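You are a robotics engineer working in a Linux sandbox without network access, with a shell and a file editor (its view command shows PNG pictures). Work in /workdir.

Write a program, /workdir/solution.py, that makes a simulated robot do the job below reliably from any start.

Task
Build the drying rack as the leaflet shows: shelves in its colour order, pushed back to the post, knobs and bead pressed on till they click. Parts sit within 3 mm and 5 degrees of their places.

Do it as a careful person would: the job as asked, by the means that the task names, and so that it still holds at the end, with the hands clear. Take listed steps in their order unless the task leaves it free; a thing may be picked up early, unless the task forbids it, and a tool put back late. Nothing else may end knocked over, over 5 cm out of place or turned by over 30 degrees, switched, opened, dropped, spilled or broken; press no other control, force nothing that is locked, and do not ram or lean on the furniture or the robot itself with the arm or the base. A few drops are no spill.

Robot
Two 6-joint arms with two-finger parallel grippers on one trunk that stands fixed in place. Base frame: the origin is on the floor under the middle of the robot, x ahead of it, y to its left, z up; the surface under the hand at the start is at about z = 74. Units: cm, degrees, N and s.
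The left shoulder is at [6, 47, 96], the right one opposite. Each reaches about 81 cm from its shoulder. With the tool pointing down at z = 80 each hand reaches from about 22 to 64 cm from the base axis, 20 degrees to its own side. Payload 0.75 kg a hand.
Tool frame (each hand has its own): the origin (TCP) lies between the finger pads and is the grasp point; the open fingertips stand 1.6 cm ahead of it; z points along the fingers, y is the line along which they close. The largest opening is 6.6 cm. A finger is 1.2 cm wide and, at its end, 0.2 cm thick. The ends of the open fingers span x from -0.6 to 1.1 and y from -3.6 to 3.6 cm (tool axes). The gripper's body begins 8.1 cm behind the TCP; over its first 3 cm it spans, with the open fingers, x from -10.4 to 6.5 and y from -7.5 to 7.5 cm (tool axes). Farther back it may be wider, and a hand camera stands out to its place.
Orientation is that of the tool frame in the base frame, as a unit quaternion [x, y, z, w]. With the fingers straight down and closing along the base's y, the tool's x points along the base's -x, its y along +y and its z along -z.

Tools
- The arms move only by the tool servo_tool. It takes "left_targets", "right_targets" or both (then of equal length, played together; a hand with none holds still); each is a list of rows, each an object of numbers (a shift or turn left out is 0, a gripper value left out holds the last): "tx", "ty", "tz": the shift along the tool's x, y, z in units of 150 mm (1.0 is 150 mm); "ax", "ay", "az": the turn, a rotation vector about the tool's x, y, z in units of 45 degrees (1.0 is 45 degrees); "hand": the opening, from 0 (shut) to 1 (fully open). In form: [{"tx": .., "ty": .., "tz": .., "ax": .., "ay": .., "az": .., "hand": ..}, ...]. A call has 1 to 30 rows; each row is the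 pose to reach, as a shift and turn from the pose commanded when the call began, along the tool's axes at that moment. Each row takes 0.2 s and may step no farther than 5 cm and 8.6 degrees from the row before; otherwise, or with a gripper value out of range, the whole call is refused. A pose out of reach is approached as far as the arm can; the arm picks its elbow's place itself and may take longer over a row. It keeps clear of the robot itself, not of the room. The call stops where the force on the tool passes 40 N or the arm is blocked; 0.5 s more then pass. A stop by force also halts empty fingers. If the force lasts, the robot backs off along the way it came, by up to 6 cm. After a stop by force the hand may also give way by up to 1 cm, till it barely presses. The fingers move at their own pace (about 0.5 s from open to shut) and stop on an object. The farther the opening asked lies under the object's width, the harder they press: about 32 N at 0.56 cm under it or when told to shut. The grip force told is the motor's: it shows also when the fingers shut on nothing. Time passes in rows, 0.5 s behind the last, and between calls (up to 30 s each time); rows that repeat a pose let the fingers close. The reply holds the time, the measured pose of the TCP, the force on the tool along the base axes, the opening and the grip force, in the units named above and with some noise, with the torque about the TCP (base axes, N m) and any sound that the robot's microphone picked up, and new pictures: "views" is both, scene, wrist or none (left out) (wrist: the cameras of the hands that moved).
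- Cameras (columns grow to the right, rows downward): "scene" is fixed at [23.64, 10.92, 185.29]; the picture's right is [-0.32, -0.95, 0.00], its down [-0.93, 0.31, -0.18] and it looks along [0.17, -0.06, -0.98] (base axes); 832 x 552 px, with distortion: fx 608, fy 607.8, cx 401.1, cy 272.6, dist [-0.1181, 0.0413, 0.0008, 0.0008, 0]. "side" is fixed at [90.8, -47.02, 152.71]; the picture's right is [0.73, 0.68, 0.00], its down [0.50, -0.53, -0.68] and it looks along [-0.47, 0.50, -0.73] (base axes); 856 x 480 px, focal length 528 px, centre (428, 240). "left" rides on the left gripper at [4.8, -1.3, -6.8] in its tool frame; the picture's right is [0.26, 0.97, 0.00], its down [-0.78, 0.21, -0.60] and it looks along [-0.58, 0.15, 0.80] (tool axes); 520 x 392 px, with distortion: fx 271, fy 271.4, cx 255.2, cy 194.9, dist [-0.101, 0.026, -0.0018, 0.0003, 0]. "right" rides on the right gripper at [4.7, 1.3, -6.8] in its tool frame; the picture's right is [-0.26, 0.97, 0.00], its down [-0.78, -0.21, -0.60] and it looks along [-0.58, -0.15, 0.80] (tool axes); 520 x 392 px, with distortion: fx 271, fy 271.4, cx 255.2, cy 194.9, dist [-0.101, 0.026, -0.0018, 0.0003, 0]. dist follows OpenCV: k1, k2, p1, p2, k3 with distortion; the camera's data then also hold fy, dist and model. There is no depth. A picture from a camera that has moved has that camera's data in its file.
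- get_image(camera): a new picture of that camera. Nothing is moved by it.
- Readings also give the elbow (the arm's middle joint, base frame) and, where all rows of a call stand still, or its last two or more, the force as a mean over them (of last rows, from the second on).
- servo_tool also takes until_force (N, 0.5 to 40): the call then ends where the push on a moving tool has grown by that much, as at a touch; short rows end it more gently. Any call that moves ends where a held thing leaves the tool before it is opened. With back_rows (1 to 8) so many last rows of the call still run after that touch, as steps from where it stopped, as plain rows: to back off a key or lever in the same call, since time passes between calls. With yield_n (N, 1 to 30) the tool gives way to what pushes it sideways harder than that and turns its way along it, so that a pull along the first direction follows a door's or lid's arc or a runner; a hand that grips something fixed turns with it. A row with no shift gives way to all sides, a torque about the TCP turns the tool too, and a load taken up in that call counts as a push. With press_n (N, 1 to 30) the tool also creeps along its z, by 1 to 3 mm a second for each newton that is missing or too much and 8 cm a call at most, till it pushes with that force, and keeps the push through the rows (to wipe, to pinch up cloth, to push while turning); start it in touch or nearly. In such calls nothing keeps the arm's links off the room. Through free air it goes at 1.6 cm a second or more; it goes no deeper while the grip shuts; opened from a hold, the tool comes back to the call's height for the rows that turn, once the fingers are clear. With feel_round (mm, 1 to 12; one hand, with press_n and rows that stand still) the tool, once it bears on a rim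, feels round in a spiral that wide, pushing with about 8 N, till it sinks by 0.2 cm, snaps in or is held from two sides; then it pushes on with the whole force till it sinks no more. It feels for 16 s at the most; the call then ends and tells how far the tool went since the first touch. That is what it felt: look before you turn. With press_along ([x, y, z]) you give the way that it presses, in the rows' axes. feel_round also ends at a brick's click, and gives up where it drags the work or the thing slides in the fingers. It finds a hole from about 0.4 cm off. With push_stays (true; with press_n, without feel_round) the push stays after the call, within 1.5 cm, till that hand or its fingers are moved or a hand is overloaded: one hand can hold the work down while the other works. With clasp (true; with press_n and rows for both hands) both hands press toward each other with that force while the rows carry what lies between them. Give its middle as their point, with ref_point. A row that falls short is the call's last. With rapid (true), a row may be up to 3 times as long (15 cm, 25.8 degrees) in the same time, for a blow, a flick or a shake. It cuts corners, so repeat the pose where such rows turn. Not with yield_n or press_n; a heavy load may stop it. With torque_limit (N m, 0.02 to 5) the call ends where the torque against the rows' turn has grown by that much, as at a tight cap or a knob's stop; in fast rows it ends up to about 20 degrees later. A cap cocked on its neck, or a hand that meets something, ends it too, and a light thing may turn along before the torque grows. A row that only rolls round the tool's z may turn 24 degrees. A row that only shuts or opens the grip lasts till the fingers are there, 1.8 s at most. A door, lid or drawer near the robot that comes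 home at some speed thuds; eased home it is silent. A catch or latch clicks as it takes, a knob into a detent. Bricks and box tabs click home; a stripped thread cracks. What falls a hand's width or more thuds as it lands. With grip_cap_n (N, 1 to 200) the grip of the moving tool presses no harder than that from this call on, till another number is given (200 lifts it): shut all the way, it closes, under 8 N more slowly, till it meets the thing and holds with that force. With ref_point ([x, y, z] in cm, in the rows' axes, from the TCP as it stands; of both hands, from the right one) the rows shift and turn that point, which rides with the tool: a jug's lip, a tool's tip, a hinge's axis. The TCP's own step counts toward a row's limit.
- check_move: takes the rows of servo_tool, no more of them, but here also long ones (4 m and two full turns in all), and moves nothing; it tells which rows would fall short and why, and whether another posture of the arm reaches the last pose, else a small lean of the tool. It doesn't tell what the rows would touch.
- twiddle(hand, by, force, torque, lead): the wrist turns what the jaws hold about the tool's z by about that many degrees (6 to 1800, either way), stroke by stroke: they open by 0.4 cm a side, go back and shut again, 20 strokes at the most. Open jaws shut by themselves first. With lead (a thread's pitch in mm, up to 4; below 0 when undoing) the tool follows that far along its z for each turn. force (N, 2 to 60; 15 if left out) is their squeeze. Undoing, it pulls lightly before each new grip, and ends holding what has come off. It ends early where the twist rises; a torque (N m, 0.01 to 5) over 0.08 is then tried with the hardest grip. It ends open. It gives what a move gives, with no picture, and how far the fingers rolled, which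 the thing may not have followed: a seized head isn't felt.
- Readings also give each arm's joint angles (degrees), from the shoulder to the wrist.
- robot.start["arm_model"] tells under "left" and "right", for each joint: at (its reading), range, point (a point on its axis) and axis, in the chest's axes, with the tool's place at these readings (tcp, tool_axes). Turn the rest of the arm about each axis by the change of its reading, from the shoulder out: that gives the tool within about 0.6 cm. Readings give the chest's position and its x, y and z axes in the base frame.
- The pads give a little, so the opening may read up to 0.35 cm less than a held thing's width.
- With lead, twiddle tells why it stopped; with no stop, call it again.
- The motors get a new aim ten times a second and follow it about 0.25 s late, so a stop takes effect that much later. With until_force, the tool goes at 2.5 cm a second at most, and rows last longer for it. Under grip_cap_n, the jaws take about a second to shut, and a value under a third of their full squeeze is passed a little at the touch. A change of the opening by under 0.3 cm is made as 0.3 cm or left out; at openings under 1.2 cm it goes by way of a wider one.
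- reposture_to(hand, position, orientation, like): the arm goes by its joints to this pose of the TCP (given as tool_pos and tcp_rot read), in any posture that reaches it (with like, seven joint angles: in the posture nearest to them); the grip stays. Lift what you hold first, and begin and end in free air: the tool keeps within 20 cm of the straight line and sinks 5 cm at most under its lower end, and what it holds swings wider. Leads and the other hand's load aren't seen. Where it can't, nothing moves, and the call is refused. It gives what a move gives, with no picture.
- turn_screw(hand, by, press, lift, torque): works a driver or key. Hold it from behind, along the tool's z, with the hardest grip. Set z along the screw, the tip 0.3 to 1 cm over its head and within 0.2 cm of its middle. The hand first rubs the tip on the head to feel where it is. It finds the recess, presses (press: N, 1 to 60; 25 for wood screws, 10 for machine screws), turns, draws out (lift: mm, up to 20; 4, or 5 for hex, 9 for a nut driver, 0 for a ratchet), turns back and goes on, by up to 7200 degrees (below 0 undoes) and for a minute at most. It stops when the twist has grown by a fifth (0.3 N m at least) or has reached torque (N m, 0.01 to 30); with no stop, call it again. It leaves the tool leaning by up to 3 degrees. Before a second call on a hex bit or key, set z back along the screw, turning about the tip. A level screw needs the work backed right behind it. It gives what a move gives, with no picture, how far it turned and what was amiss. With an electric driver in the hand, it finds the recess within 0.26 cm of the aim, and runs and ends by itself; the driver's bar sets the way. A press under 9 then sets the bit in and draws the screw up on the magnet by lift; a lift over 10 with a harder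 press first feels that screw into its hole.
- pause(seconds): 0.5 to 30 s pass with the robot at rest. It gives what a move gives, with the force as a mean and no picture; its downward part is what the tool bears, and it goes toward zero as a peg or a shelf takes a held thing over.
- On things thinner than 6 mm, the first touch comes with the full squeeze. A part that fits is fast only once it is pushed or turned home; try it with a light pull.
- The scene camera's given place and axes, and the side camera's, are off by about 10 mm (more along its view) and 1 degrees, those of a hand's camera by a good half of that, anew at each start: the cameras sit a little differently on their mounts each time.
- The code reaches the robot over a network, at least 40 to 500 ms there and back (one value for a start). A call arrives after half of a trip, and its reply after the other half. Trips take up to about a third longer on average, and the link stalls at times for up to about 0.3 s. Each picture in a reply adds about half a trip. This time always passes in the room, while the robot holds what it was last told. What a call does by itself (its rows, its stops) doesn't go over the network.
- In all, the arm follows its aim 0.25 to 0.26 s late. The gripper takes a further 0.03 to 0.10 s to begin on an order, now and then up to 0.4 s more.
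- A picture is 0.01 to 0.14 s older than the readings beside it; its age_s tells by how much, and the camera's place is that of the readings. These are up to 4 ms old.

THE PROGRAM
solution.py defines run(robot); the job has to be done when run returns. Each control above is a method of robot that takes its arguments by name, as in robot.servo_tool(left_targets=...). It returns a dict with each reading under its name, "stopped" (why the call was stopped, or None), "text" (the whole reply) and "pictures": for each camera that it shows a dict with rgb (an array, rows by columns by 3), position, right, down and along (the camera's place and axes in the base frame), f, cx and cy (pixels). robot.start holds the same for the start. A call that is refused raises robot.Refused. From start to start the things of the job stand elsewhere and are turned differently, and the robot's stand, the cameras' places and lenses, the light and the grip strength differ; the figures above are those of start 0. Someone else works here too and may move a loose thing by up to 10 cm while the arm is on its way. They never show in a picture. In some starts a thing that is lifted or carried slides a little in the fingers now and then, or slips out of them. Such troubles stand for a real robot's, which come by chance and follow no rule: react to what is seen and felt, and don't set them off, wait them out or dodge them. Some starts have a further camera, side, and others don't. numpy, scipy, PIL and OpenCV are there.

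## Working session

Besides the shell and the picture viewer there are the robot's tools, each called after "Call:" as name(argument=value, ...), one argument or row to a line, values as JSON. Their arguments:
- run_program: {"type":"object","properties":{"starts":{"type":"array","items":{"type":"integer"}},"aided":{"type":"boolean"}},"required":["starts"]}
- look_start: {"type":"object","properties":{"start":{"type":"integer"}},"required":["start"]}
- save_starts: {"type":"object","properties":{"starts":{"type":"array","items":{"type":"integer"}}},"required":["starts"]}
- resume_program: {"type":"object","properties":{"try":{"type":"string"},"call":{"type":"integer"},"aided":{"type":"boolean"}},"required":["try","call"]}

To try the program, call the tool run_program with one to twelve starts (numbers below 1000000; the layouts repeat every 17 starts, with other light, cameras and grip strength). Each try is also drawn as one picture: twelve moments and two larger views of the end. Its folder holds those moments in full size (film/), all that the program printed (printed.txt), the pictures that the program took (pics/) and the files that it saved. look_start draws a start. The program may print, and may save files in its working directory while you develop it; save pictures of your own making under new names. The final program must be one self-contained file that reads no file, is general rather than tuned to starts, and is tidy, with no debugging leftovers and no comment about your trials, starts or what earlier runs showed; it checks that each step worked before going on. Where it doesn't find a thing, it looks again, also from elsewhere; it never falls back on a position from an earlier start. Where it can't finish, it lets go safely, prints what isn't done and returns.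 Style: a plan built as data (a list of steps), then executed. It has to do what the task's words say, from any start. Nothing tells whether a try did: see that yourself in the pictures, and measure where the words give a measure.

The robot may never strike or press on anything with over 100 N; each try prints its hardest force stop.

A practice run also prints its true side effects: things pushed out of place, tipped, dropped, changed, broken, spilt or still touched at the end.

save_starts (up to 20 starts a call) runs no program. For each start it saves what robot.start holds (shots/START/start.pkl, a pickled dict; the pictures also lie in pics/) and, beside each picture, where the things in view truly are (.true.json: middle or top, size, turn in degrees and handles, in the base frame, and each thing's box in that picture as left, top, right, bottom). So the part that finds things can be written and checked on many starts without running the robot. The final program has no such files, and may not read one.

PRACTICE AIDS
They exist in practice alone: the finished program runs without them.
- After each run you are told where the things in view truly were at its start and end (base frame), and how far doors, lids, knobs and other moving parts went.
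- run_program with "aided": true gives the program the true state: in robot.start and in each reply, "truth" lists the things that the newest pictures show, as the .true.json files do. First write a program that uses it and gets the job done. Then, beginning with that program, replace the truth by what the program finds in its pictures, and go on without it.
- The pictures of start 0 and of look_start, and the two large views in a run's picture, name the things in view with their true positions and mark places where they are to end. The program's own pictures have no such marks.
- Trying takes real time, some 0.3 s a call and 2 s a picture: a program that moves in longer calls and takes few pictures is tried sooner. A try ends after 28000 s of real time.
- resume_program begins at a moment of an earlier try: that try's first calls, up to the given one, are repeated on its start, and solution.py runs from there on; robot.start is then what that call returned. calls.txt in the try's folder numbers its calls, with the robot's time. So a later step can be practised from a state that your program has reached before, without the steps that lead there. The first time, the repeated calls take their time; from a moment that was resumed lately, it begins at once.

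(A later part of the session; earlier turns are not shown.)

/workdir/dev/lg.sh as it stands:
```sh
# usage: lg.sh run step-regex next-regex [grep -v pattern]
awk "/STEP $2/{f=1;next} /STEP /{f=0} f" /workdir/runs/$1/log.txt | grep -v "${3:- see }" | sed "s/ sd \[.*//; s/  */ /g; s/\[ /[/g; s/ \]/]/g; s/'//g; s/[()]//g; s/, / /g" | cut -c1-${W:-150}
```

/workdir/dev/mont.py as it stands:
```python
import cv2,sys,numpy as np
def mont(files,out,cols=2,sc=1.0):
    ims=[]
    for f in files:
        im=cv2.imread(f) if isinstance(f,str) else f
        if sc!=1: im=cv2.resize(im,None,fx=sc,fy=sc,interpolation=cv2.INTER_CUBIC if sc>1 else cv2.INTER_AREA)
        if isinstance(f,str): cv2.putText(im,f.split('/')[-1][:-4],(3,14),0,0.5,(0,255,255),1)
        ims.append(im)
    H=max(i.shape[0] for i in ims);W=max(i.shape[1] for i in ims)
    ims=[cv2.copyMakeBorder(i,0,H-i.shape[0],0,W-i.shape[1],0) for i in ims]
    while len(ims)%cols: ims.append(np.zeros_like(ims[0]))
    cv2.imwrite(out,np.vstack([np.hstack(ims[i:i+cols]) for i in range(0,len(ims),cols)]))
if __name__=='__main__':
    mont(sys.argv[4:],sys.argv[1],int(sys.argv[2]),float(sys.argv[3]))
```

View /workdir/v/m2.jpg

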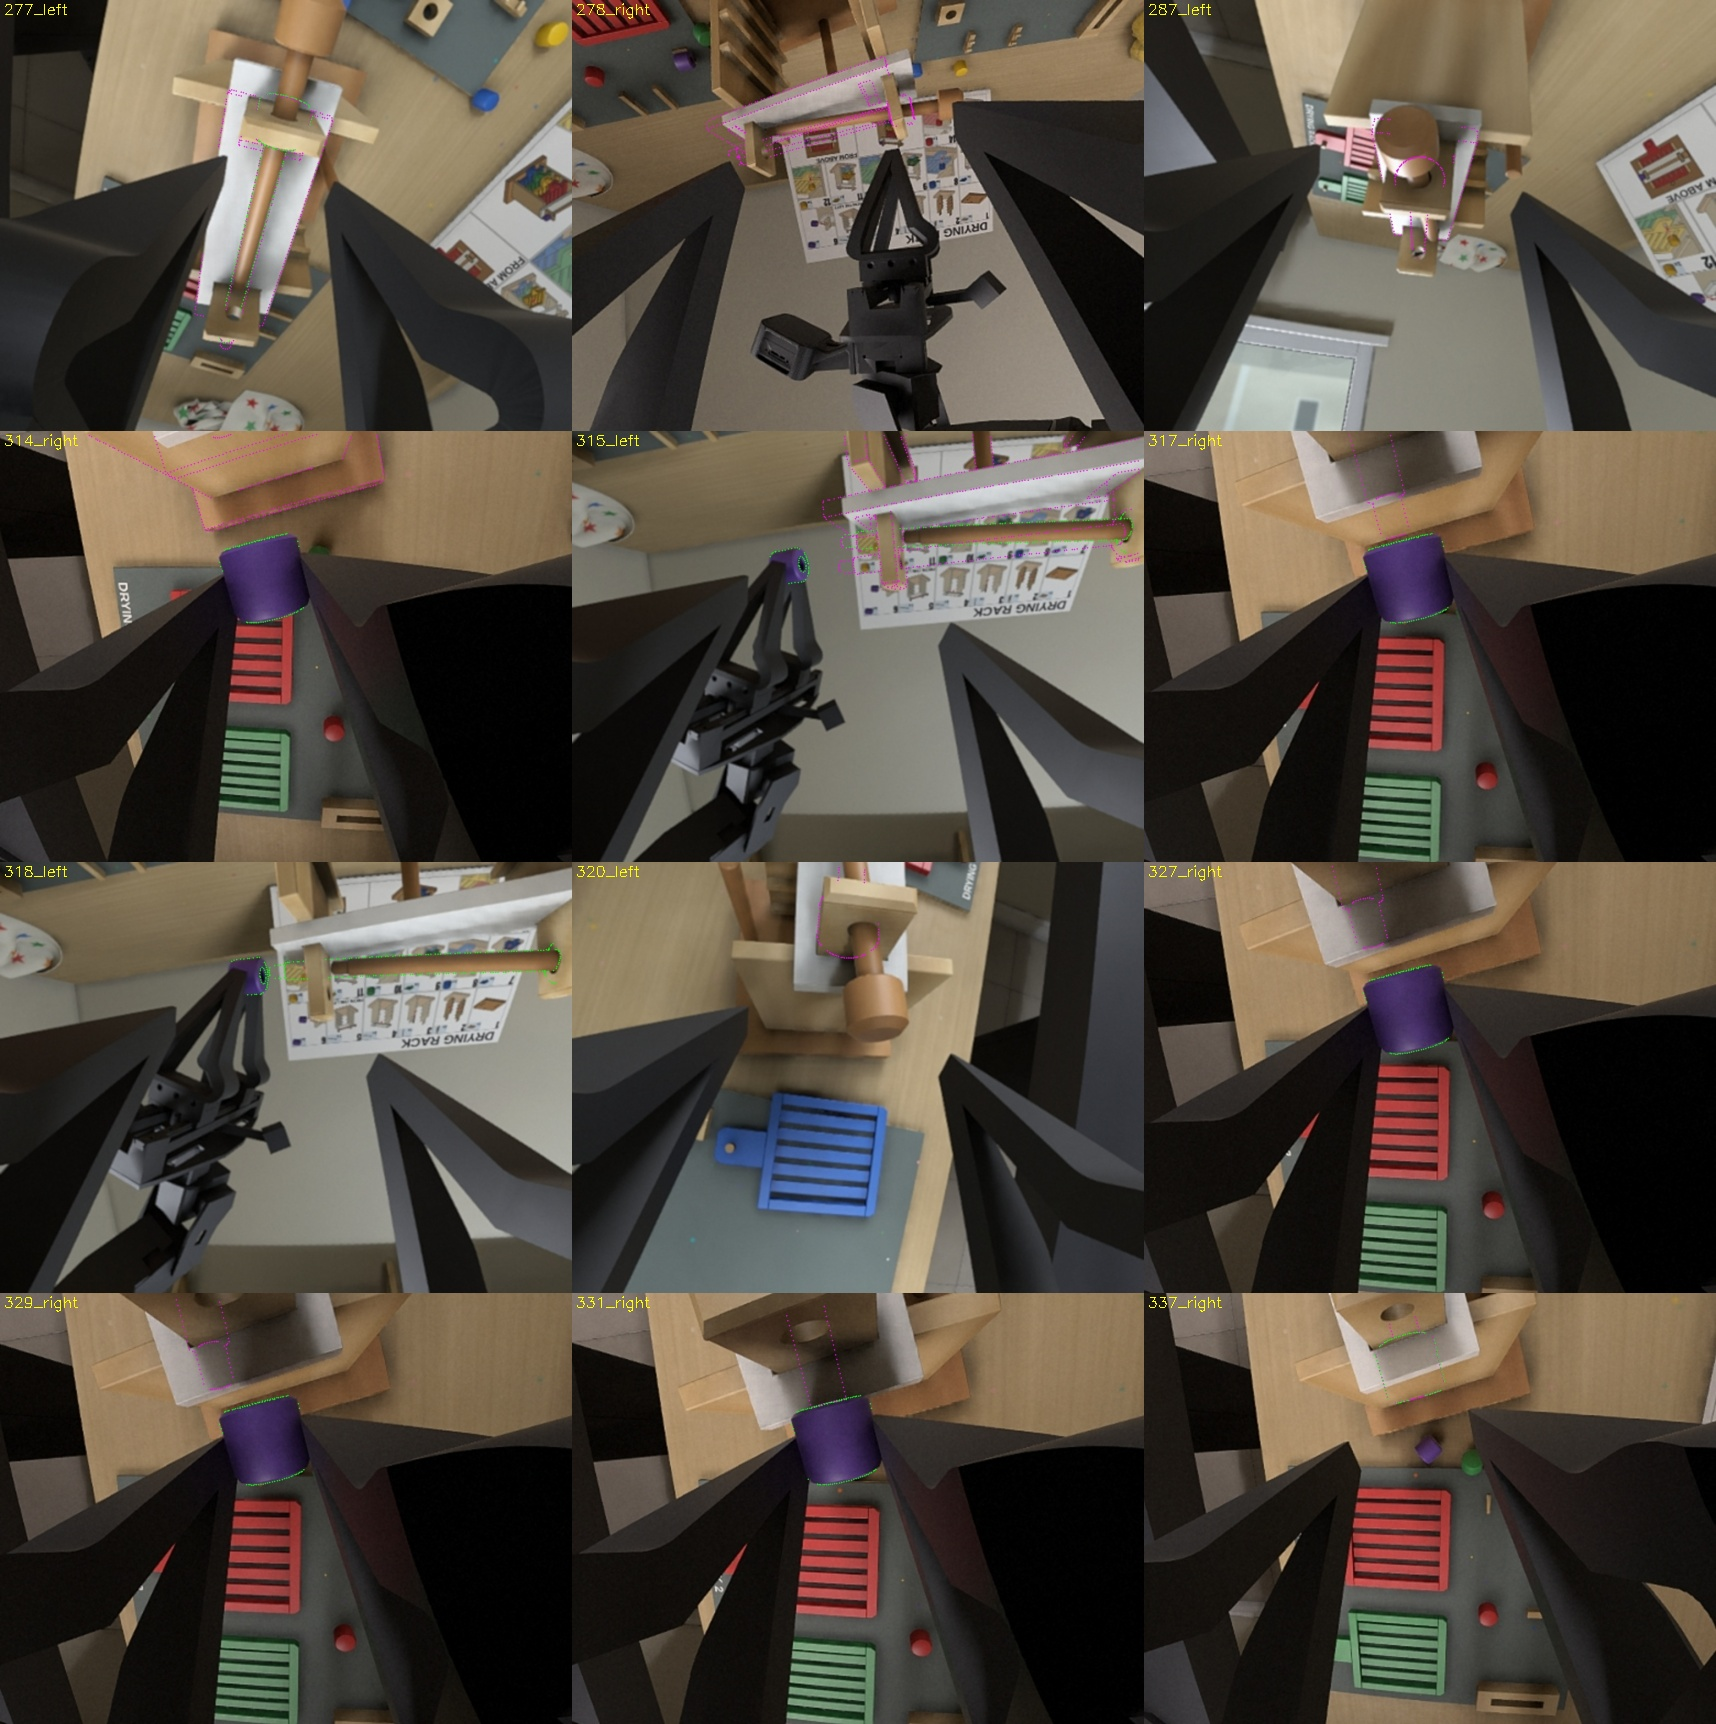

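```bash
cd /workdir && for r in 033_start53 033_start60; do echo == $r; W=110 bash dev/lg.sh $r "rod" | grep -v "miss\|grip"; done; W=130 bash dev/lg.sh 033_start51 "rod" XXX | awk '$1>=251 && $1<=287' | grep -v nose; python dev/mont.py v/m2.jpg 3 0.55 runs/033_start51/ov/{252,253,256,258,259,262,265,268,271,273,274}_*.jpg
```

```text
== 033_start53
 212 390.9 nose 17.29 [0. -0.08 -0.12] [0.67 0.48 -0.26] [1.0 -0.4 3.1]
 212 390.9 note peck rod 14.7 [0. 0.] mouth [0.03 -0.06 0.01]
 215 394.9 nose 15.54 [0. -0. -0.28] [0.52 0.72 0.14] [-6.0 4.0 -2.2]
 218 398.9 nose 15.25 [0. 0.14 0.01] [0.81 -0.14 0.23] [-0.3 1.4 -0.1]
 219 402.3 nose 14.14 [-0. -0.09 0.01] [-0.08 -0.16 -0.01] [-5.5 5.1 -2.3]
 221 402.3 nose 14.19 [0. -0. -0.06] [0.44 0.31 0.36] [-5.5 5.1 -2.3]
 222 405.7 nose 13.18 [0. 0.05 -0.14] [-0.21 0.19 0.16] [-5.1 4.1 -0.9]
 224 405.7 nose 13.50 [0. 0.03 -0.1] [-0.03 0.03 0.13] [-5.1 4.1 -0.9]
 225 409.1 nose 12.97 [0. 0.06 -0.05] [0.89 0.12 -0.01] [-3.6 2.4 -1.3]
 227 409.1 nose 12.77 [0. 0.07 -0.02] [1.12 0.02 -0.04] [-3.6 2.4 -1.3]
 228 413.3 nose 8.61 [0. 0.05 -0.08] [0.1 0.07 0.07] [-6.2 6.1 -2.0]
 230 413.3 nose 8.45 [-0. -0.01 0.02] [0.11 -0.17 -0.32] [-6.2 6.1 -2.0]
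 231 417.3 nose 4.35 [0. 0.02 -0.19] [0.25 0.4 -0.09] [-7.0 6.1 -2.0]
 233 417.3 nose 5.04 [0. 0.03 -0.04] [0.26 -0.12 -0.13] [-7.0 6.1 -2.0]
 234 420.6 nose 4.12 [0. 0.04 -0.1] [0. 0.11 -0.04] [-7.0 7.1 -1.7]
 236 420.6 nose 4.08 [0. 0.07 -0.03] [0.07 -0.34 -0.03] [-7.0 7.1 -1.7]
 238 420.6 nose 4.12 [-0. 0.04 0.05] [0.11 -0.56 -0.06] [-7.0 7.1 -1.7]
 238 420.6 note peck rod 2.5 [0. 0.] mouth [0.08 -0.04 -0.04]
 241 425.8 nose 3.18 [0. 0.03 -0.17] [0.24 0.67 0.] [-7.4 8.5 -1.4]
 242 429.2 nose 1.91 [0. -0.02 -0.05] [0.37 0.01 0.11] [-7.5 6.8 -1.9]
 244 429.2 nose 1.28 [0. 0.01 -0.02] [0.25 0.14 0.13] [-7.5 6.8 -1.9]
 245 432.5 nose 0.79 [0. 0.02 -0.06] [1.73 -0.05 -0.09] [4.5 -4.3 3.4]
 247 432.5 nose 0.65 [-0. 0.04 0.03] [1.98 -0.05 -0.04] [4.5 -4.3 3.4]
 251 437.6 seat rod [-0.59 0.01 -0.03 1.84 0.39 0.]
 261 453.9 seat rod [-0.1 0. -0.04 1.88 0.5 -0.05]
== 033_start60
 182 300.5 nose 17.55 [0. -0.06 0.37] [0.8 -0.37 -0.04] [6.4 -5.4 0.3]
 182 300.5 note peck rod 14.7 [0. 0.] mouth [0.05 -0.03 -0.01]
 185 303.9 nose 15.40 [-0. 0.06 -0.25] [0.21 0.23 0.32] [-6.8 4.7 -1.2]
 188 307.2 nose 15.19 [0. 0.01 0.31] [0.74 -0.76 -0.28] [-2.5 2.5 -1.0]
 191 310.4 nose 15.36 [-0. 0.03 -0.04] [1. 0.33 0.14] [-3.9 3.9 -0.9]
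 192 313.2 nose 14.07 [-0. -0.03 -0.17] [0.02 0.2 0.08] [-5.4 5.4 -1.4]
 194 313.2 nose 14.60 [-0. -0.08 -0.07] [0.07 -0.18 -0.11] [-5.4 5.4 -1.4]
 195 318.0 note wiggled
 197 318.0 nose 13.87 [0. -0.05 0.1] [0.32 -0.23 0.21] [-3.9 2.3 -2.1]
 198 320.9 nose 12.99 [-0. 0.02 -0.21] [-0.14 0.2 0.03] [-5.0 5.6 -0.6]
 200 320.9 nose 13.62 [-0. 0. -0.12] [-0.09 -0.27 -0.03] [-5.0 5.6 -0.6]
 201 323.5 nose 12.80 [0. 0.03 0.2] [2.59 -0.14 -0.15] [-3.2 4.5 -1.6]
 203 323.5 nose 12.52 [0. 0. 0.12] [2.6 0.28 -0.23] [-3.2 4.5 -1.6]
 204 326.7 nose 8.49 [-0. 0.01 -0.3] [0.06 0.35 0.16] [-5.8 6.7 -1.3]
 206 326.7 nose 8.75 [0. -0.04 0.06] [-0.14 -0.86 0.1] [-5.8 6.7 -1.3]
 207 329.9 nose 4.18 [-0. 0.02 -0.32] [0.26 0.43 -0.01] [-7.4 9.7 -1.2]
 209 329.9 nose 4.24 [-0. 0.02 -0.22] [0.23 0.22 0.07] [-7.4 9.7 -1.2]
 211 329.9 nose 4.30 [-0. 0.02 0.26] [0.2 -1.67 0.12] [-7.4 9.7 -1.2]
 211 329.9 note peck rod 2.5 [0. 0.] mouth [0.11 -0.01 0.01]
 214 333.9 nose 3.12 [-0. 0.04 0.09] [-0.03 -0.62 0.01] [-9.6 9.6 -0.6]
 215 336.5 nose 1.88 [0. 0.06 -0.1] [0.38 0.13 0.08] [-8.8 10.4 -2.4]
 217 336.5 nose 1.84 [0. 0.03 -0.05] [0.3 0.08 0.1] [-8.8 10.4 -2.4]
 218 339.1 nose 0.79 [0. 0.04 -0.15] [0.24 0.36 0.02] [-9.2 12.1 -1.5]
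 220 339.1 nose 0.77 [0. -0.04 -0.13] [0.25 0.44 -0.23] [-9.2 12.1 -1.5]
 224 342.7 seat rod [-0.82 0.01 -0.04 0.2 0.37 -0.17]
 233 356.4 seat rod [-0.16 0.01 -0.05 0.22 0.57 -0.32]
 252 378.1 see left yoke sup 0.69 n 43 far 21 sur 5 [-0.11 0.26 0.15 -0.3 -0.12 -0.01]
 252 378.1 see left rod sup 0.65 n 161 far 12 sur 2 [0.01 0.07 -0.08 1.45 0.54 0.52]
 253 378.1 see right yoke sup 0.72 n 221 far 26 sur 3 [-0.14 0.13 0.09 -0.69 0.3 0.]
 253 378.1 see right rod sup 0.72 n 88 far 25 sur 1 [0.07 0.05 0.01 0.06 0.15 0.55]
 254 382.9 note wiggled
 255 382.9 see left yoke sup 0.80 n 50 far 19 sur 8 [0.09 -0.46 -0.23 -0.3 -0.09 -0.1]
 255 382.9 see left rod sup 0.62 n 164 far 12 sur 13 [0.01 0.08 -0.11 0.56 0.13 0.39]
 256 382.9 see right yoke sup 0.78 n 208 far 26 sur 1 [-0. 0.08 0.03 -0.76 0.26 -0.16]
 256 382.9 see right rod sup 0.79 n 89 far 25 sur 4 [-0.03 0.05 -0. -0.04 -0.37 0.65]
 258 385.5 see left yoke sup 0.74 n 64 far 17 sur 11 [-0.16 0.51 0.31 -0.2 -0.14 -0.06]
 258 385.5 see left rod sup 0.61 n 152 far 11 sur 3 [0.01 0.03 -0.12 1.11 0.54 0.32]
 259 385.5 see right yoke sup 0.73 n 217 far 26 sur 1 [0. 0.1 0.02 -0.69 0.38 -0.03]
 259 385.5 see right rod sup 0.73 n 84 far 25 sur 1 [0.01 0.04 0.01 -0.02 0.02 0.09]
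 261 388.0 see left yoke sup 0.70 n 72 far 16 sur 6 [-0.13 0.38 0.23 -0.06 -0.12 0.07]
 261 388.0 see left rod sup 0.62 n 152 far 11 sur 2 [0. 0.03 -0.12 1.11 0.44 0.31]
 262 388.0 see right yoke sup 0.68 n 230 far 26 sur 3 [0.01 0.1 0.05 -0.68 0.36 0.23]
 262 388.0 see right rod sup 0.74 n 85 far 25 sur 2 [-0. 0.05 0. -0.05 -0.06 -0.02]
 263 392.9 note wiggled
 264 392.9 see left yoke sup 0.73 n 70 far 16 sur 2 [0.04 -0.07 -0.06 0.08 -0.24 0.1]
 264 392.9 see left rod sup 0.60 n 164 far 11 sur 6 [-0.01 0.03 -0.13 1.3 0.63 0.18]
 265 392.9 see right yoke sup 0.67 n 240 far 26 sur 1 [0. 0.08 0.04 -0.6 0.23 0.15]
 265 392.9 see right rod sup 0.72 n 88 far 25 sur 1 [-0.01 0.03 0. 0.02 -0.05 0.37]
 267 395.8 see left yoke sup 0.71 n 70 far 16 sur 20 [-0.13 0.56 0.25 0.67 -0.09 0.19]
 267 395.8 see left rod sup 0.59 n 131 far 12 sur 11 [0.04 -0.01 0.06 0.43 -0.08 0.32]
 268 395.8 see right yoke sup 0.67 n 226 far 26 sur 26 [0.12 0.13 0.06 -0.47 0.14 0.77]
 268 395.8 see right rod sup 0.64 n 89 far 26 sur 2 [-0.02 0.06 -0.01 -0.04 -0.25 0.34]
 269 400.6 note wiggled
 270 400.6 see left yoke sup 0.72 n 73 far 16 sur 2 [0.03 -0.03 -0.07 0.6 -0.13 -0.02]
 270 400.6 see left rod sup 0.60 n 134 far 12 sur 6 [0.03 -0.03 0.07 0.47 0.04 0.16]
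 271 400.6 see right yoke sup 0.68 n 223 far 26 sur 22 [0.12 0.09 0.06 0.13 -0.08 0.43]
 271 400.6 see right rod sup 0.65 n 87 far 26 sur 4 [0.07 0.06 0.02 0.1 0.46 0.82]
 273 403.4 see left yoke sup 0.83 n 88 far 14 sur 2 [-0.01 0.15 0.13 0.02 -0.2 -0.13]
 273 403.4 see left rod sup 0.62 n 169 far 11 sur 1 [0.01 0.05 -0.13 0.99 0.4 0.31]
 274 403.4 see right yoke sup 0.68 n 221 far 26 sur 2 [-0. 0.04 0.06 -0.05 0.02 0.14]
 274 403.4 see right rod sup 0.66 n 80 far 26 sur 3 [0.01 0.06 -0.02 -0.12 -0.16 -0.32]
 277 406.9 see left yoke sup 0.46 n 354 far 16 sur 27 [0.19 -0.26 -0.01 -1.34 1.32 0.86]
 277 406.9 see left rod sup 0.50 n 167 far 14 sur 6 [0.14 -0.4 0.04 0.79 -0.18 0.53]
 278 406.9 see right yoke sup 0.39 n 348 far 26 sur 102 [-0.21 -0.18 0.08 -0.35 1.03 -0.81]
 278 406.9 see right rod sup 0.30 n 128 far 25 sur 47 [-0.29 -0.48 0.04 0.46 -0.17 0.82]
 278 406.9 seat rod [-0.85 0.08 -0.02 0.24 -0.01 -0.38]
 280 410.8 see left rod sup 0.23 n 72 far 16 sur 20 [0.28 0.3 0.19 0.78 -1.39 0.79]
 284 417.5 miss poke [-0.01 -0.02 -0.03]
 287 420.7 see left yoke sup 0.40 n 135 far 18 sur 16 [-0.07 -0.53 -0.27 -0.14 -0.01 -0.1]
 287 420.7 see left rod sup 0.15 n 65 far 16 sur 1 [-0.02 -0.11 -0.27 -0.02 0.33 -0.14]
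 287 420.7 seat rod [0.13 0.08 0.01 0.15 0.04 -0.44]
```

View /workdir/v/m2.jpg

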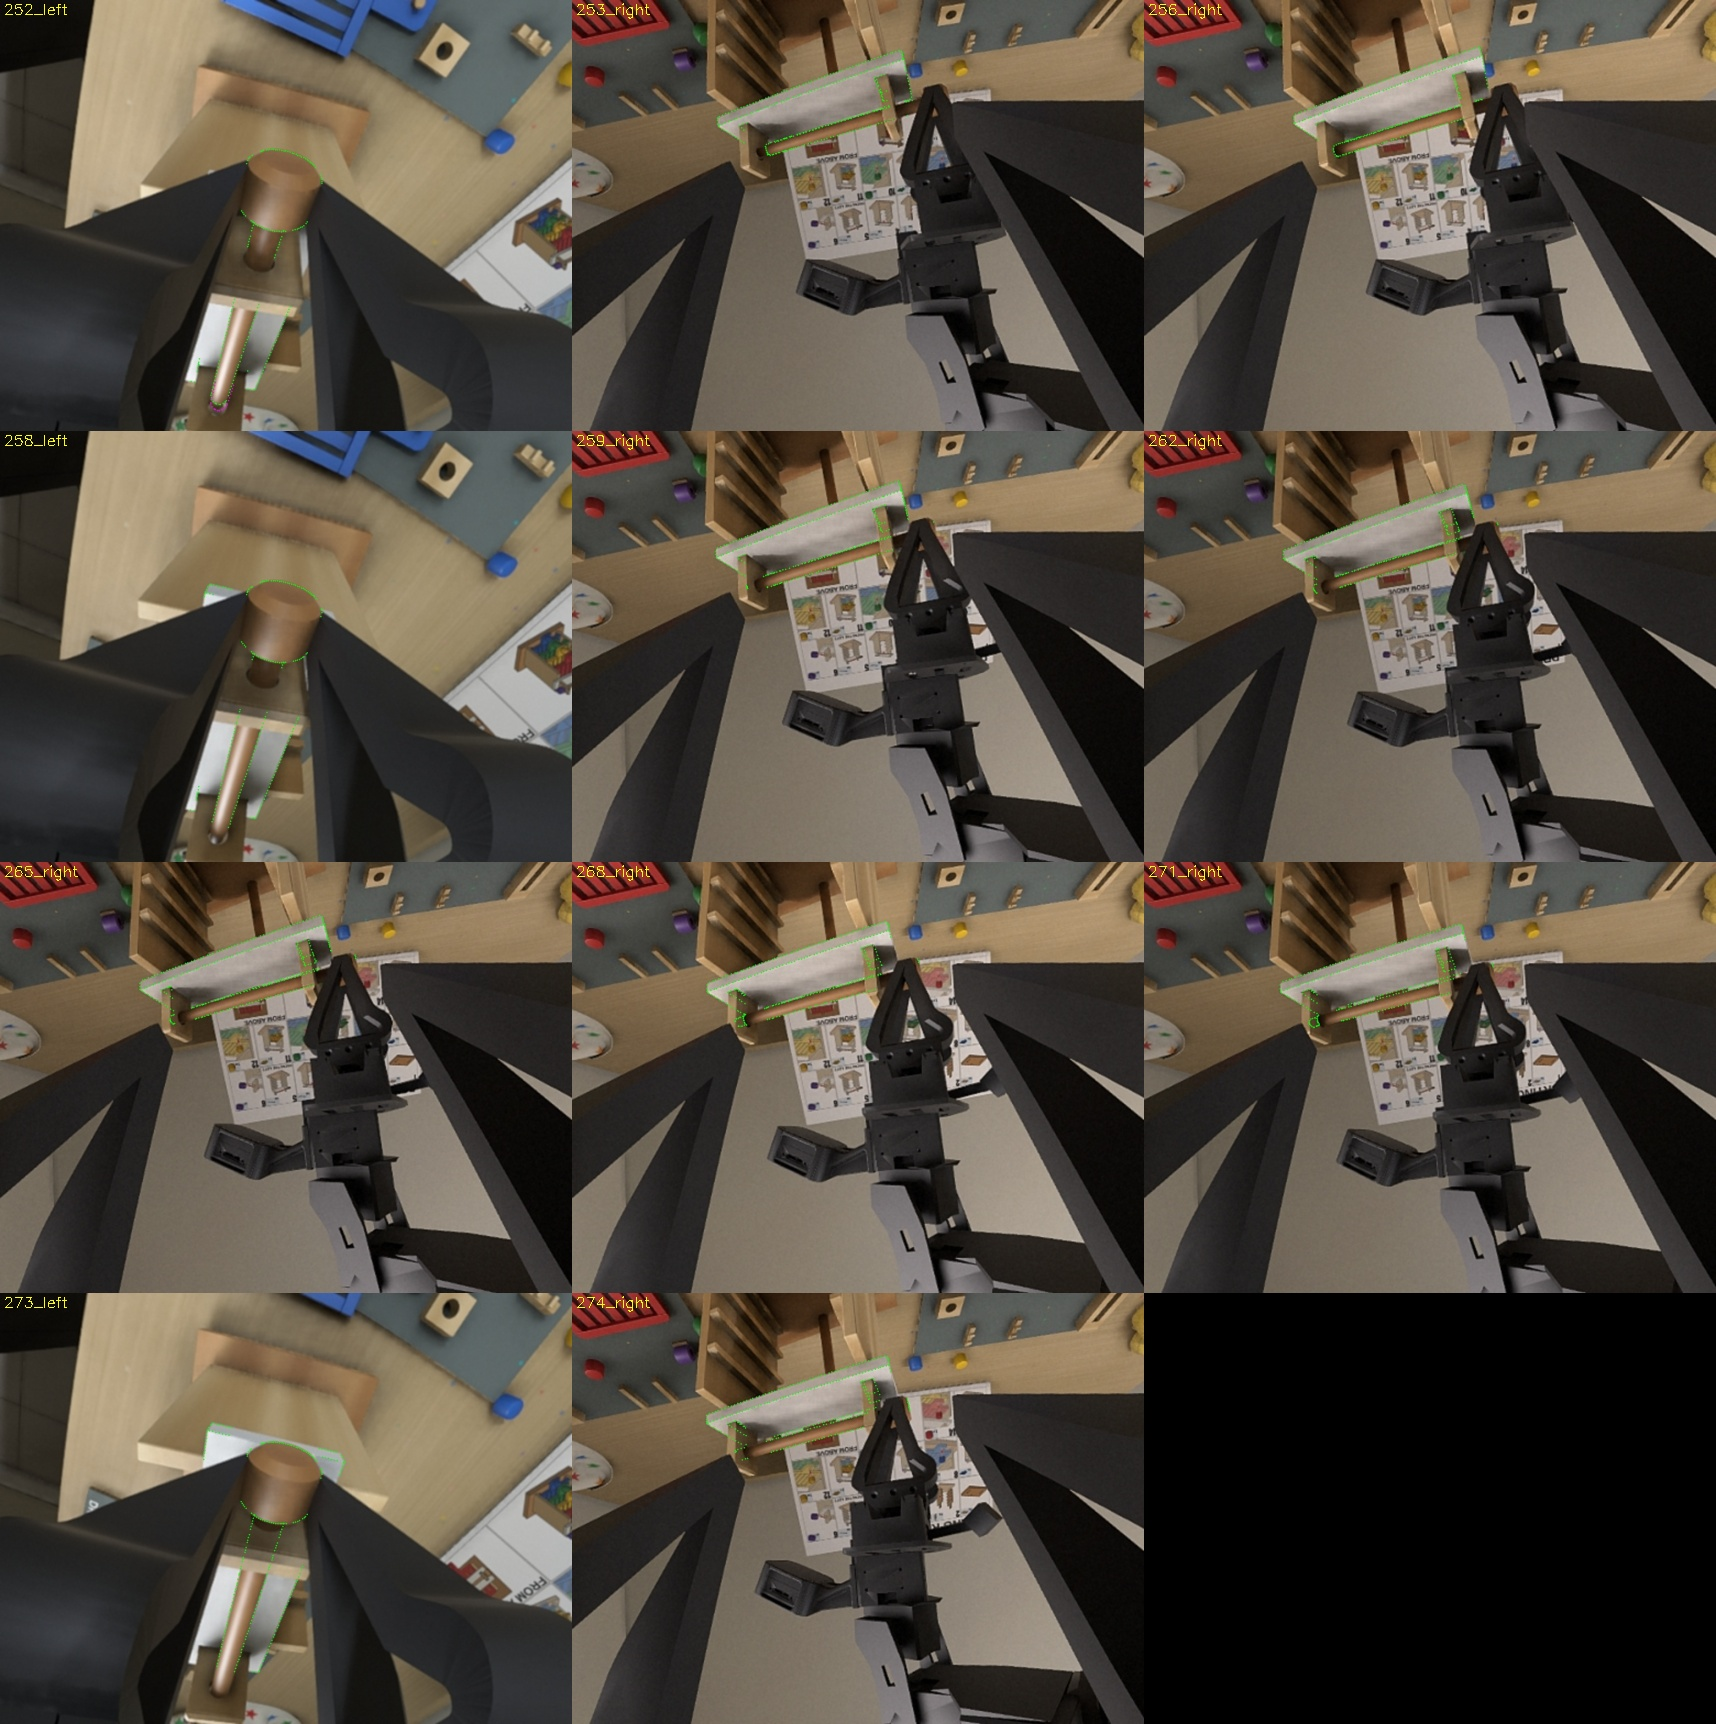

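```bash
cd /workdir; wc -l src/*.py; cat src/_head.py src/a_geom.py src/b_shape.py
```

```text
     9 src/_head.py
   180 src/a_geom.py
   212 src/b_shape.py
    57 src/c_hand.py
   241 src/d_view.py
   173 src/e_parts.py
   155 src/f_belief.py
   123 src/g_space.py
   211 src/h_arms.py
   113 src/i_eyes.py
   153 src/j_find.py
   363 src/k_hands.py
   219 src/l_seek.py
   541 src/m_rack.py
   124 src/n_job.py
  2874 total
import itertools
import math
from dataclasses import dataclass

import cv2
import numpy as np
from scipy.sparse.csgraph import dijkstra
from scipy.spatial import ConvexHull
from scipy.spatial.transform import Rotation
# ---------------------------------------------------------------- geometry
# Lengths are in cm, angles in radians; a pose is a 4 x 4 matrix.

EX, EY, EZ = np.eye(3)
DEG = np.pi / 180


def unit(v):
    v = np.asarray(v, float)
    return v / np.linalg.norm(v, axis=-1, keepdims=True)


def norm(v):
    return float(np.linalg.norm(v))


def wrap(a):
    return (a + np.pi) % (2 * np.pi) - np.pi


def skew(v):
    return np.array([[0, -v[2], v[1]], [v[2], 0, -v[0]], [-v[1], v[0], 0.0]])


def rot(w):
    """Rotation matrix of a rotation vector."""
    return cv2.Rodrigues(np.asarray(w, float))[0]


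def rotvec(R):
    return Rotation.from_matrix(R).as_rotvec()


def about(axis, angle):
    """Rotation matrices about the x (0), y (1) or z (2) axis."""
    R, i, j = np.zeros(np.shape(angle) + (3, 3)), (axis + 1) % 3, (axis + 2) % 3
    R[..., axis, axis], R[..., j, i], R[..., i, j] = 1, np.sin(angle), -np.sin(angle)
    R[..., i, i] = R[..., j, j] = np.cos(angle)
    return R


def pose(p=(0, 0, 0), R=np.eye(3)):
    T = np.zeros(np.shape(p)[:-1] + (4, 4))
    T[..., :3, :3], T[..., :3, 3], T[..., 3, 3] = R, p, 1
    return T


def shift(x=0.0, y=0.0, z=0.0):
    return pose((x, y, z))


def turn(axis, angle):
    return pose(R=rot(np.asarray(axis, float) * angle))


def inv(T):
    return pose(-T[:3, :3].T @ T[:3, 3], T[:3, :3].T)


def apply(T, points):
    return np.asarray(points, float) @ T[:3, :3].T + T[:3, 3]


def moved(T, d):
    """The pose shifted along the axes of the frame that it is given in."""
    return pose(T[..., :3, 3] + np.asarray(d, float), T[..., :3, :3])


def frame(p, z, y):
    """The pose at p whose z axis is z and whose y axis is nearest to y."""
    z = unit(z)
    y = unit(np.asarray(y, float) - z * np.dot(y, z))
    return pose(p, np.c_[np.cross(y, z), y, z])


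def flat(x, y, z, yaw):
    return pose((x, y, z), rot(EZ * yaw))


def yaw_of(T):
    return float(np.arctan2(T[1, 0], T[0, 0]))


def heading(angle):
    return np.array([np.cos(angle), np.sin(angle), 0.0])


def gap(A, B):
    """Distance and angle between two poses."""
    return norm(A[:3, 3] - B[:3, 3]), norm(rotvec(A[:3, :3].T @ B[:3, :3]))


def blend(A, B, t):
    """The pose a share t of the way from A to B."""
    R = A[:3, :3] @ rot(rotvec(A[:3, :3].T @ B[:3, :3]) * t)
    return pose(A[:3, 3] + (B[:3, 3] - A[:3, 3]) * t, R)


def nudge(T, d):
    """The pose shifted by d[:3] and turned about its own origin by d[3:]."""
    return pose(T[:3, 3] + d[:3], rot(d[3:]) @ T[:3, :3])


def offset(A, B):
    """The six numbers that nudge A to B."""
    return np.r_[B[:3, 3] - A[:3, 3], rotvec(B[:3, :3] @ A[:3, :3].T)]


# -------------------------------------------------------------- kinematics

SIDE = {"left": 1, "right": -1}
OTHER = {"left": "right", "right": "left"}
UPPER_ARM = np.array([6.0, 0.0, 30.0])
FOREARM = 30.0
HAND_LENGTH = 19.97
JOINT_LOW = np.array([-175, -104, 2, -175, -105, -175]) * DEG
JOINT_HIGH = np.array([175, 70, 178, 175, 126, 175]) * DEG


def shoulder(hand):
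    return np.array([6.0, 47.0 * SIDE[hand], 96.0])


def chain(hand, q):
    """For postures: the tool's pose, and a point on and the direction of each joint's axis."""
    q = np.moveaxis(q, -1, 0)
    R0 = about(2, q[0])
    R1 = R0 @ about(1, q[1])
    elbow = shoulder(hand) + R1 @ UPPER_ARM
    R2 = R1 @ about(1, q[2])
    wrist = elbow + R2[..., 2] * FOREARM
    R3 = R2 @ about(2, q[3])
    R5 = R3 @ about(1, q[4]) @ about(2, q[5])
    points = np.stack([shoulder(hand) + 0 * elbow] * 2 + [elbow] + [wrist] * 3, -2)
    axes = np.stack([R0[..., 2], R0[..., 1], R0[..., 1], R2[..., 2], R3[..., 1], R5[..., 2]], -2)
    return pose(wrist + R5[..., 2] * HAND_LENGTH, R5), points, axes


def forward(hand, q):
    return chain(hand, q)[0]


def jacobian(hand, q):
    """Shift and turn of the tool for each joint's turn."""
    T, points, axes = chain(hand, q)
    return np.r_[np.cross(axes, T[:3, 3] - points).T, axes.T]


def solve(hand, T):
    """Joint angles with the elbow up for tool poses, and whether each is within reach."""
    x, y, z = np.moveaxis(T[..., :3, 3] - T[..., :3, 2] * HAND_LENGTH - shoulder(hand), -1, 0)
    upper, bend = norm(UPPER_ARM), math.atan2(UPPER_ARM[0], UPPER_ARM[2])
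    c = (x * x + y * y + z * z - upper * upper - FOREARM ** 2) / (2 * upper * FOREARM)
    knee = np.arccos(np.clip(c, -1, 1))
    waist = np.arctan2(y, x)
    lift = np.arctan2(np.hypot(x, y), z) - np.arctan2(FOREARM * np.sin(knee), upper + FOREARM * c)
    W = about(1, -lift - knee) @ about(2, -waist) @ T[..., :3, :3]
    q = [waist, lift - bend, knee + bend, np.arctan2(W[..., 1, 2], W[..., 0, 2]),
         np.arccos(np.clip(W[..., 2, 2], -1, 1)), np.arctan2(W[..., 2, 1], -W[..., 2, 0])]
    return np.stack(q, -1), np.abs(c) <= 1


def inverse(hand, T, near):
    """Joint angles for a tool pose, with the wrist as near as may be to a posture; None if out of reach."""
    q, reached = solve(hand, T)
    if abs(wrap(q[3] - near[3])) > np.pi / 2 and near[4] < 0.5:
        q[3:] = q[3] + np.pi, -q[4], q[5] + np.pi
    q[[3, 5]] = near[[3, 5]] + wrap(q[[3, 5]] - near[[3, 5]])
    return q if reached else None


def joints_of(reply, hand):
    """The joint readings, with the same sense of turning for both arms."""
    a = np.array(reply[hand + "_joint angles"]) * DEG
    s = -SIDE[hand]
    return np.array([s * a[0], a[1], a[3], s * a[4], a[5], s * a[6]])


def tool_of(reply, hand):
    return pose(reply[hand + "_tool_pos"], Rotation.from_quat(reply[hand + "_tcp_rot"]).as_matrix())
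# ------------------------------------------------------------------ shapes

EDGE_STEP = 0.12


class Solid:
    """A convex body, given by its corners."""

    def __init__(self, corners, smooth=False):
        self.corners = np.asarray(corners, float)
        hull = ConvexHull(self.corners)
        planes = hull.equations[np.unique(hull.equations.round(4), axis=0, return_index=True)[1]]
        self.normals, self.offsets = planes[:, :3], planes[:, 3]
        self.centre = self.corners.mean(0)
        self.radius = np.linalg.norm(self.corners - self.centre, axis=1).max()
        self.smooth = smooth

    def depth(self, points):
        """How far points lie outside the nearest face plane; below 0 inside."""
        return (points @ self.normals.T + self.offsets).max(-1)

    def lines(self):
        """The pairs of corners that bound its sharp edges."""
        on = np.abs(self.corners @ self.normals.T + self.offsets) < 2e-3
        count = len(self.corners)
        for i in range(count if not self.smooth else 0):
            for j in range(i):
                shared = self.normals[on[i] & on[j]]
                if len(shared) > 1 and (shared @ shared.T).min() < 0.9:
                    yield self.corners[i], self.corners[j]

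    def blocks(self, eye, points, margin):
        """Which of the sight lines from the eye to the points pass through it."""
        at_eye = self.normals @ eye + self.offsets - margin
        rate = (points - eye) @ self.normals.T
        rate = np.where(np.abs(rate) < 1e-9, 1e-9, rate)
        t = -at_eye / rate
        enter = np.where(rate < 0, t, 0).max(1)
        leave = np.where(rate > 0, t, 1).min(1)
        return np.maximum(enter, 0) < np.minimum(leave, 1)


def box(x0, x1, y0, y1, z0, z1):
    return Solid([(x, y, z) for x in (x0, x1) for y in (y0, y1) for z in (z0, z1)])


def drum(radius, z0, z1, x=0.0, y=0.0, bevel=0.0):
    """A cylinder along z, with bevelled rims."""
    rings = [(radius - bevel, z0), (radius, z0 + bevel), (radius, z1 - bevel), (radius - bevel, z1)]
    solid = Solid([(x, y, z) + r * heading(a * DEG) for r, z in rings for a in range(0, 360, 30)], True)
    solid.drum = (radius, z0, z1, np.array([x, y, 0.0]), bevel)
    return solid


def circle(radius):
    """Outward directions and tangents of points spread round a circle about z."""
    a = np.linspace(0, 2 * np.pi, int(2 * np.pi * radius / EDGE_STEP * 1.5 + 0.37), endpoint=False)
    return np.c_[np.cos(a), np.sin(a), 0 * a], np.c_[-np.sin(a), np.cos(a), 0 * a]


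class Shape:
    """A rigid thing: its convex bodies, and points along the edges that pictures show."""

    def __init__(self, solids, rims=(), lines=(), blank=()):
        self.solids = list(solids) + list(blank)
        points, tangents = [np.zeros((0, 3))], [np.zeros((0, 3))]
        for a, b in [line for s in solids for line in s.lines()]:
            p, t = self.spread(a, b)
            keep = self.is_edge(p, t[0])
            points.append(p[keep])
            tangents.append(t[keep])
        for a, b in lines:
            p, t = self.spread(np.array(a, float), np.array(b, float))
            points.append(p)
            tangents.append(t)
        for centre, axis, radius in rims:
            T, (out, along) = frame(centre, axis, EY), circle(radius)
            points.append(apply(T, out * radius))
            tangents.append(along @ T[:3, :3].T)
        self.drums = [s.drum for s in solids if s.smooth]
        self.points, self.tangents = np.concatenate(points), np.concatenate(tangents)
        self.corners = np.concatenate([s.corners for s in self.solids])
        self.centre = (self.corners.min(0) + self.corners.max(0)) / 2
        self.radius = np.linalg.norm(self.corners - self.centre, axis=1).max()

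    @staticmethod
    def spread(a, b):
        n = max(1, int(norm(b - a) / EDGE_STEP + 0.37))
        return a + (b - a) * ((np.arange(n) + 0.5) / n)[:, None], np.tile(unit(b - a), (n, 1))

    def is_edge(self, points, tangent):
        """False where a line lies inside the thing or within one of its faces."""
        u = unit(np.cross(tangent, [0.31, 0.53, 0.79]))
        a = (np.arange(16) * np.pi / 8)[:, None]
        ring = points[:, None] + 0.03 * (np.cos(a) * u + np.sin(a) * np.cross(tangent, u))
        inside = (self.depth(ring) < 3e-3).sum(1)
        return (inside < 8) | ((inside > 10) & (inside < 16))

    def depth(self, points):
        return np.min([s.depth(points) for s in self.solids], axis=0)

    def outline(self, eye):
        """Edge points and their tangents, with the outlines of cylinders as the eye sees them."""
        points, tangents = [self.points], [self.tangents]
        for r, z0, z1, axis, bevel in self.drums:
            d, (out, along) = eye - axis, circle(r)
            for way in (-1, 1) if norm(d[:2]) > r * 1.05 else ():
                foot = axis + r * heading(math.atan2(d[1], d[0]) + way * math.acos(r / norm(d[:2])))
                p, t = self.spread(foot + EZ * (z0 + bevel), foot + EZ * (z1 - bevel))
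                points.append(p)
                tangents.append(t)
            for z, way in ((z0, -1), (z1, 1)):
                inner, outer = out * (r - bevel) + EZ * z, out * r + EZ * (z - way * bevel)
                end, flank = way * (d[2] - z) > 0, np.sum((d - outer) * out, 1) > 0
                slope = np.sum((d - inner) * (out + way * EZ), 1) > 0
                for ring, keep in ((inner, slope != end), (outer, slope != flank)):
                    points.append(axis + ring[keep])
                    tangents.append(along[keep])
        return np.concatenate(points), np.concatenate(tangents)

    def hides(self, eye, points, margin):
        """Which points it hides from the eye, all in its own frame."""
        hidden = np.zeros(len(points), bool)
        way = points - eye
        length = np.linalg.norm(way, axis=1)
        for s in self.solids:
            along = np.clip(way @ (s.centre - eye) / length, 0, length)
            near = np.linalg.norm(eye + way * (along / length)[:, None] - s.centre, axis=1) < s.radius + margin + 0.1
            near &= ~hidden
            if near.any():
                hidden[near] = s.blocks(eye, points[near], margin)
        return hidden


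class Group:
    """Shapes that are joined, each with its pose; only edges within reach of the middle count."""

    def __init__(self, members, middle=(0, 0, 0), reach=np.inf):
        self.members, self.middle, self.reach = members, middle, reach

    def outline(self, eye):
        found = [(T, *shape.outline(apply(inv(T), eye))) for shape, T in self.members]
        points = np.concatenate([apply(T, points) for T, points, _ in found])
        near = (np.abs(points - self.middle) < self.reach).all(1)
        return points[near], np.concatenate([tangents @ T[:3, :3].T for T, _, tangents in found])[near]

    def hides(self, eye, points, margin):
        return np.any([shape.hides(apply(inv(T), eye), apply(inv(T), points), margin)
                       for shape, T in self.members], axis=0)


class Boxes:
    """A set of boxes, each with its own axes and a margin to be kept around it."""

    def __init__(self, centres, axes, halves, margins):
        self.centres, self.axes, self.halves, self.margins = centres, axes, halves, margins

    @staticmethod
    def of(*spans, margin=0.0):
        """Boxes along the axes, each given as x0, x1, y0, y1, z0, z1."""
        spans = np.array(spans, float).reshape(-1, 3, 2)
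        return Boxes(spans.mean(2), np.tile(np.eye(3), (len(spans), 1, 1)),
                     np.abs(spans[..., 1] - spans[..., 0]) / 2, np.full(len(spans), margin))

    @staticmethod
    def join(sets):
        sets = [Boxes.of()] + list(sets)
        return Boxes(*[np.concatenate([getattr(s, key) for s in sets])
                       for key in ("centres", "axes", "halves", "margins")])

    def __getitem__(self, index):
        return Boxes(self.centres[index], self.axes[index], self.halves[index], self.margins[index])

    def at(self, poses):
        """The boxes at one pose, or at each of several poses."""
        poses = np.reshape(poses, (-1, 4, 4))
        centres = self.centres @ poses[:, :3, :3].transpose(0, 2, 1) + poses[:, None, :3, 3]
        axes = poses[:, None, :3, :3] @ self.axes
        return Boxes(centres.reshape(-1, 3), axes.reshape(-1, 3, 3),
                     np.tile(self.halves, (len(poses), 1)), np.tile(self.margins, len(poses)))

    def room(self, others, enough=3.0):
        """For each box, how far it is clear of the others beyond the margins, up to enough."""
        result = np.full(len(self.centres), enough)
        if not len(others.centres) or not len(result):
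            return result
        local = (self.centres[None] - others.centres[:, None]) @ others.axes
        far = np.linalg.norm(np.maximum(np.abs(local) - others.halves[:, None], 0), axis=2)
        reach = np.linalg.norm(self.halves, axis=1) + self.margins + enough
        j, i = np.nonzero(far < reach + others.margins[:, None])
        a, b, t = others.halves[j], self.halves[i], local[j, i]
        R = others.axes[j].transpose(0, 2, 1) @ self.axes[i]
        size = np.abs(R)
        faces = np.maximum((np.abs(t) - a - np.einsum("nij,nj->ni", size, b)).max(1, initial=-99),
                           (np.abs(np.einsum("ni,nij->nj", t, R)) - b
                            - np.einsum("ni,nij->nj", a, size)).max(1, initial=-99))
        p, q = [1, 2, 0], [2, 0, 1]
        edges = (np.abs(t[:, q, None] * R[:, p] - t[:, p, None] * R[:, q])
                 - a[:, p, None] * size[:, q] - a[:, q, None] * size[:, p]
                 - b[:, None, p] * size[:, :, q] - b[:, None, q] * size[:, :, p])
        sine = np.sqrt(np.maximum(1 - R * R, 1e-9))
        edges = np.where(sine > 0.02, edges / sine, -99).max((1, 2), initial=-99)
        np.minimum.at(result, i, np.maximum(faces, edges) - self.margins[i] - others.margins[j])
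        return result

    def hides(self, eye, points, margin=0.0):
        """Which of the points lie behind a box as seen from the eye."""
        start = (eye - self.centres)[:, None] @ self.axes
        way = (points - eye) @ self.axes
        way = np.where(np.abs(way) < 1e-9, 1e-9, way)
        ends = np.array([(side * (self.halves[:, None] + margin) - start) / way for side in (-1, 1)])
        return (np.maximum(ends.min(0).max(2), 0) < np.minimum(ends.max(0).min(2), 1)).any(0)
```

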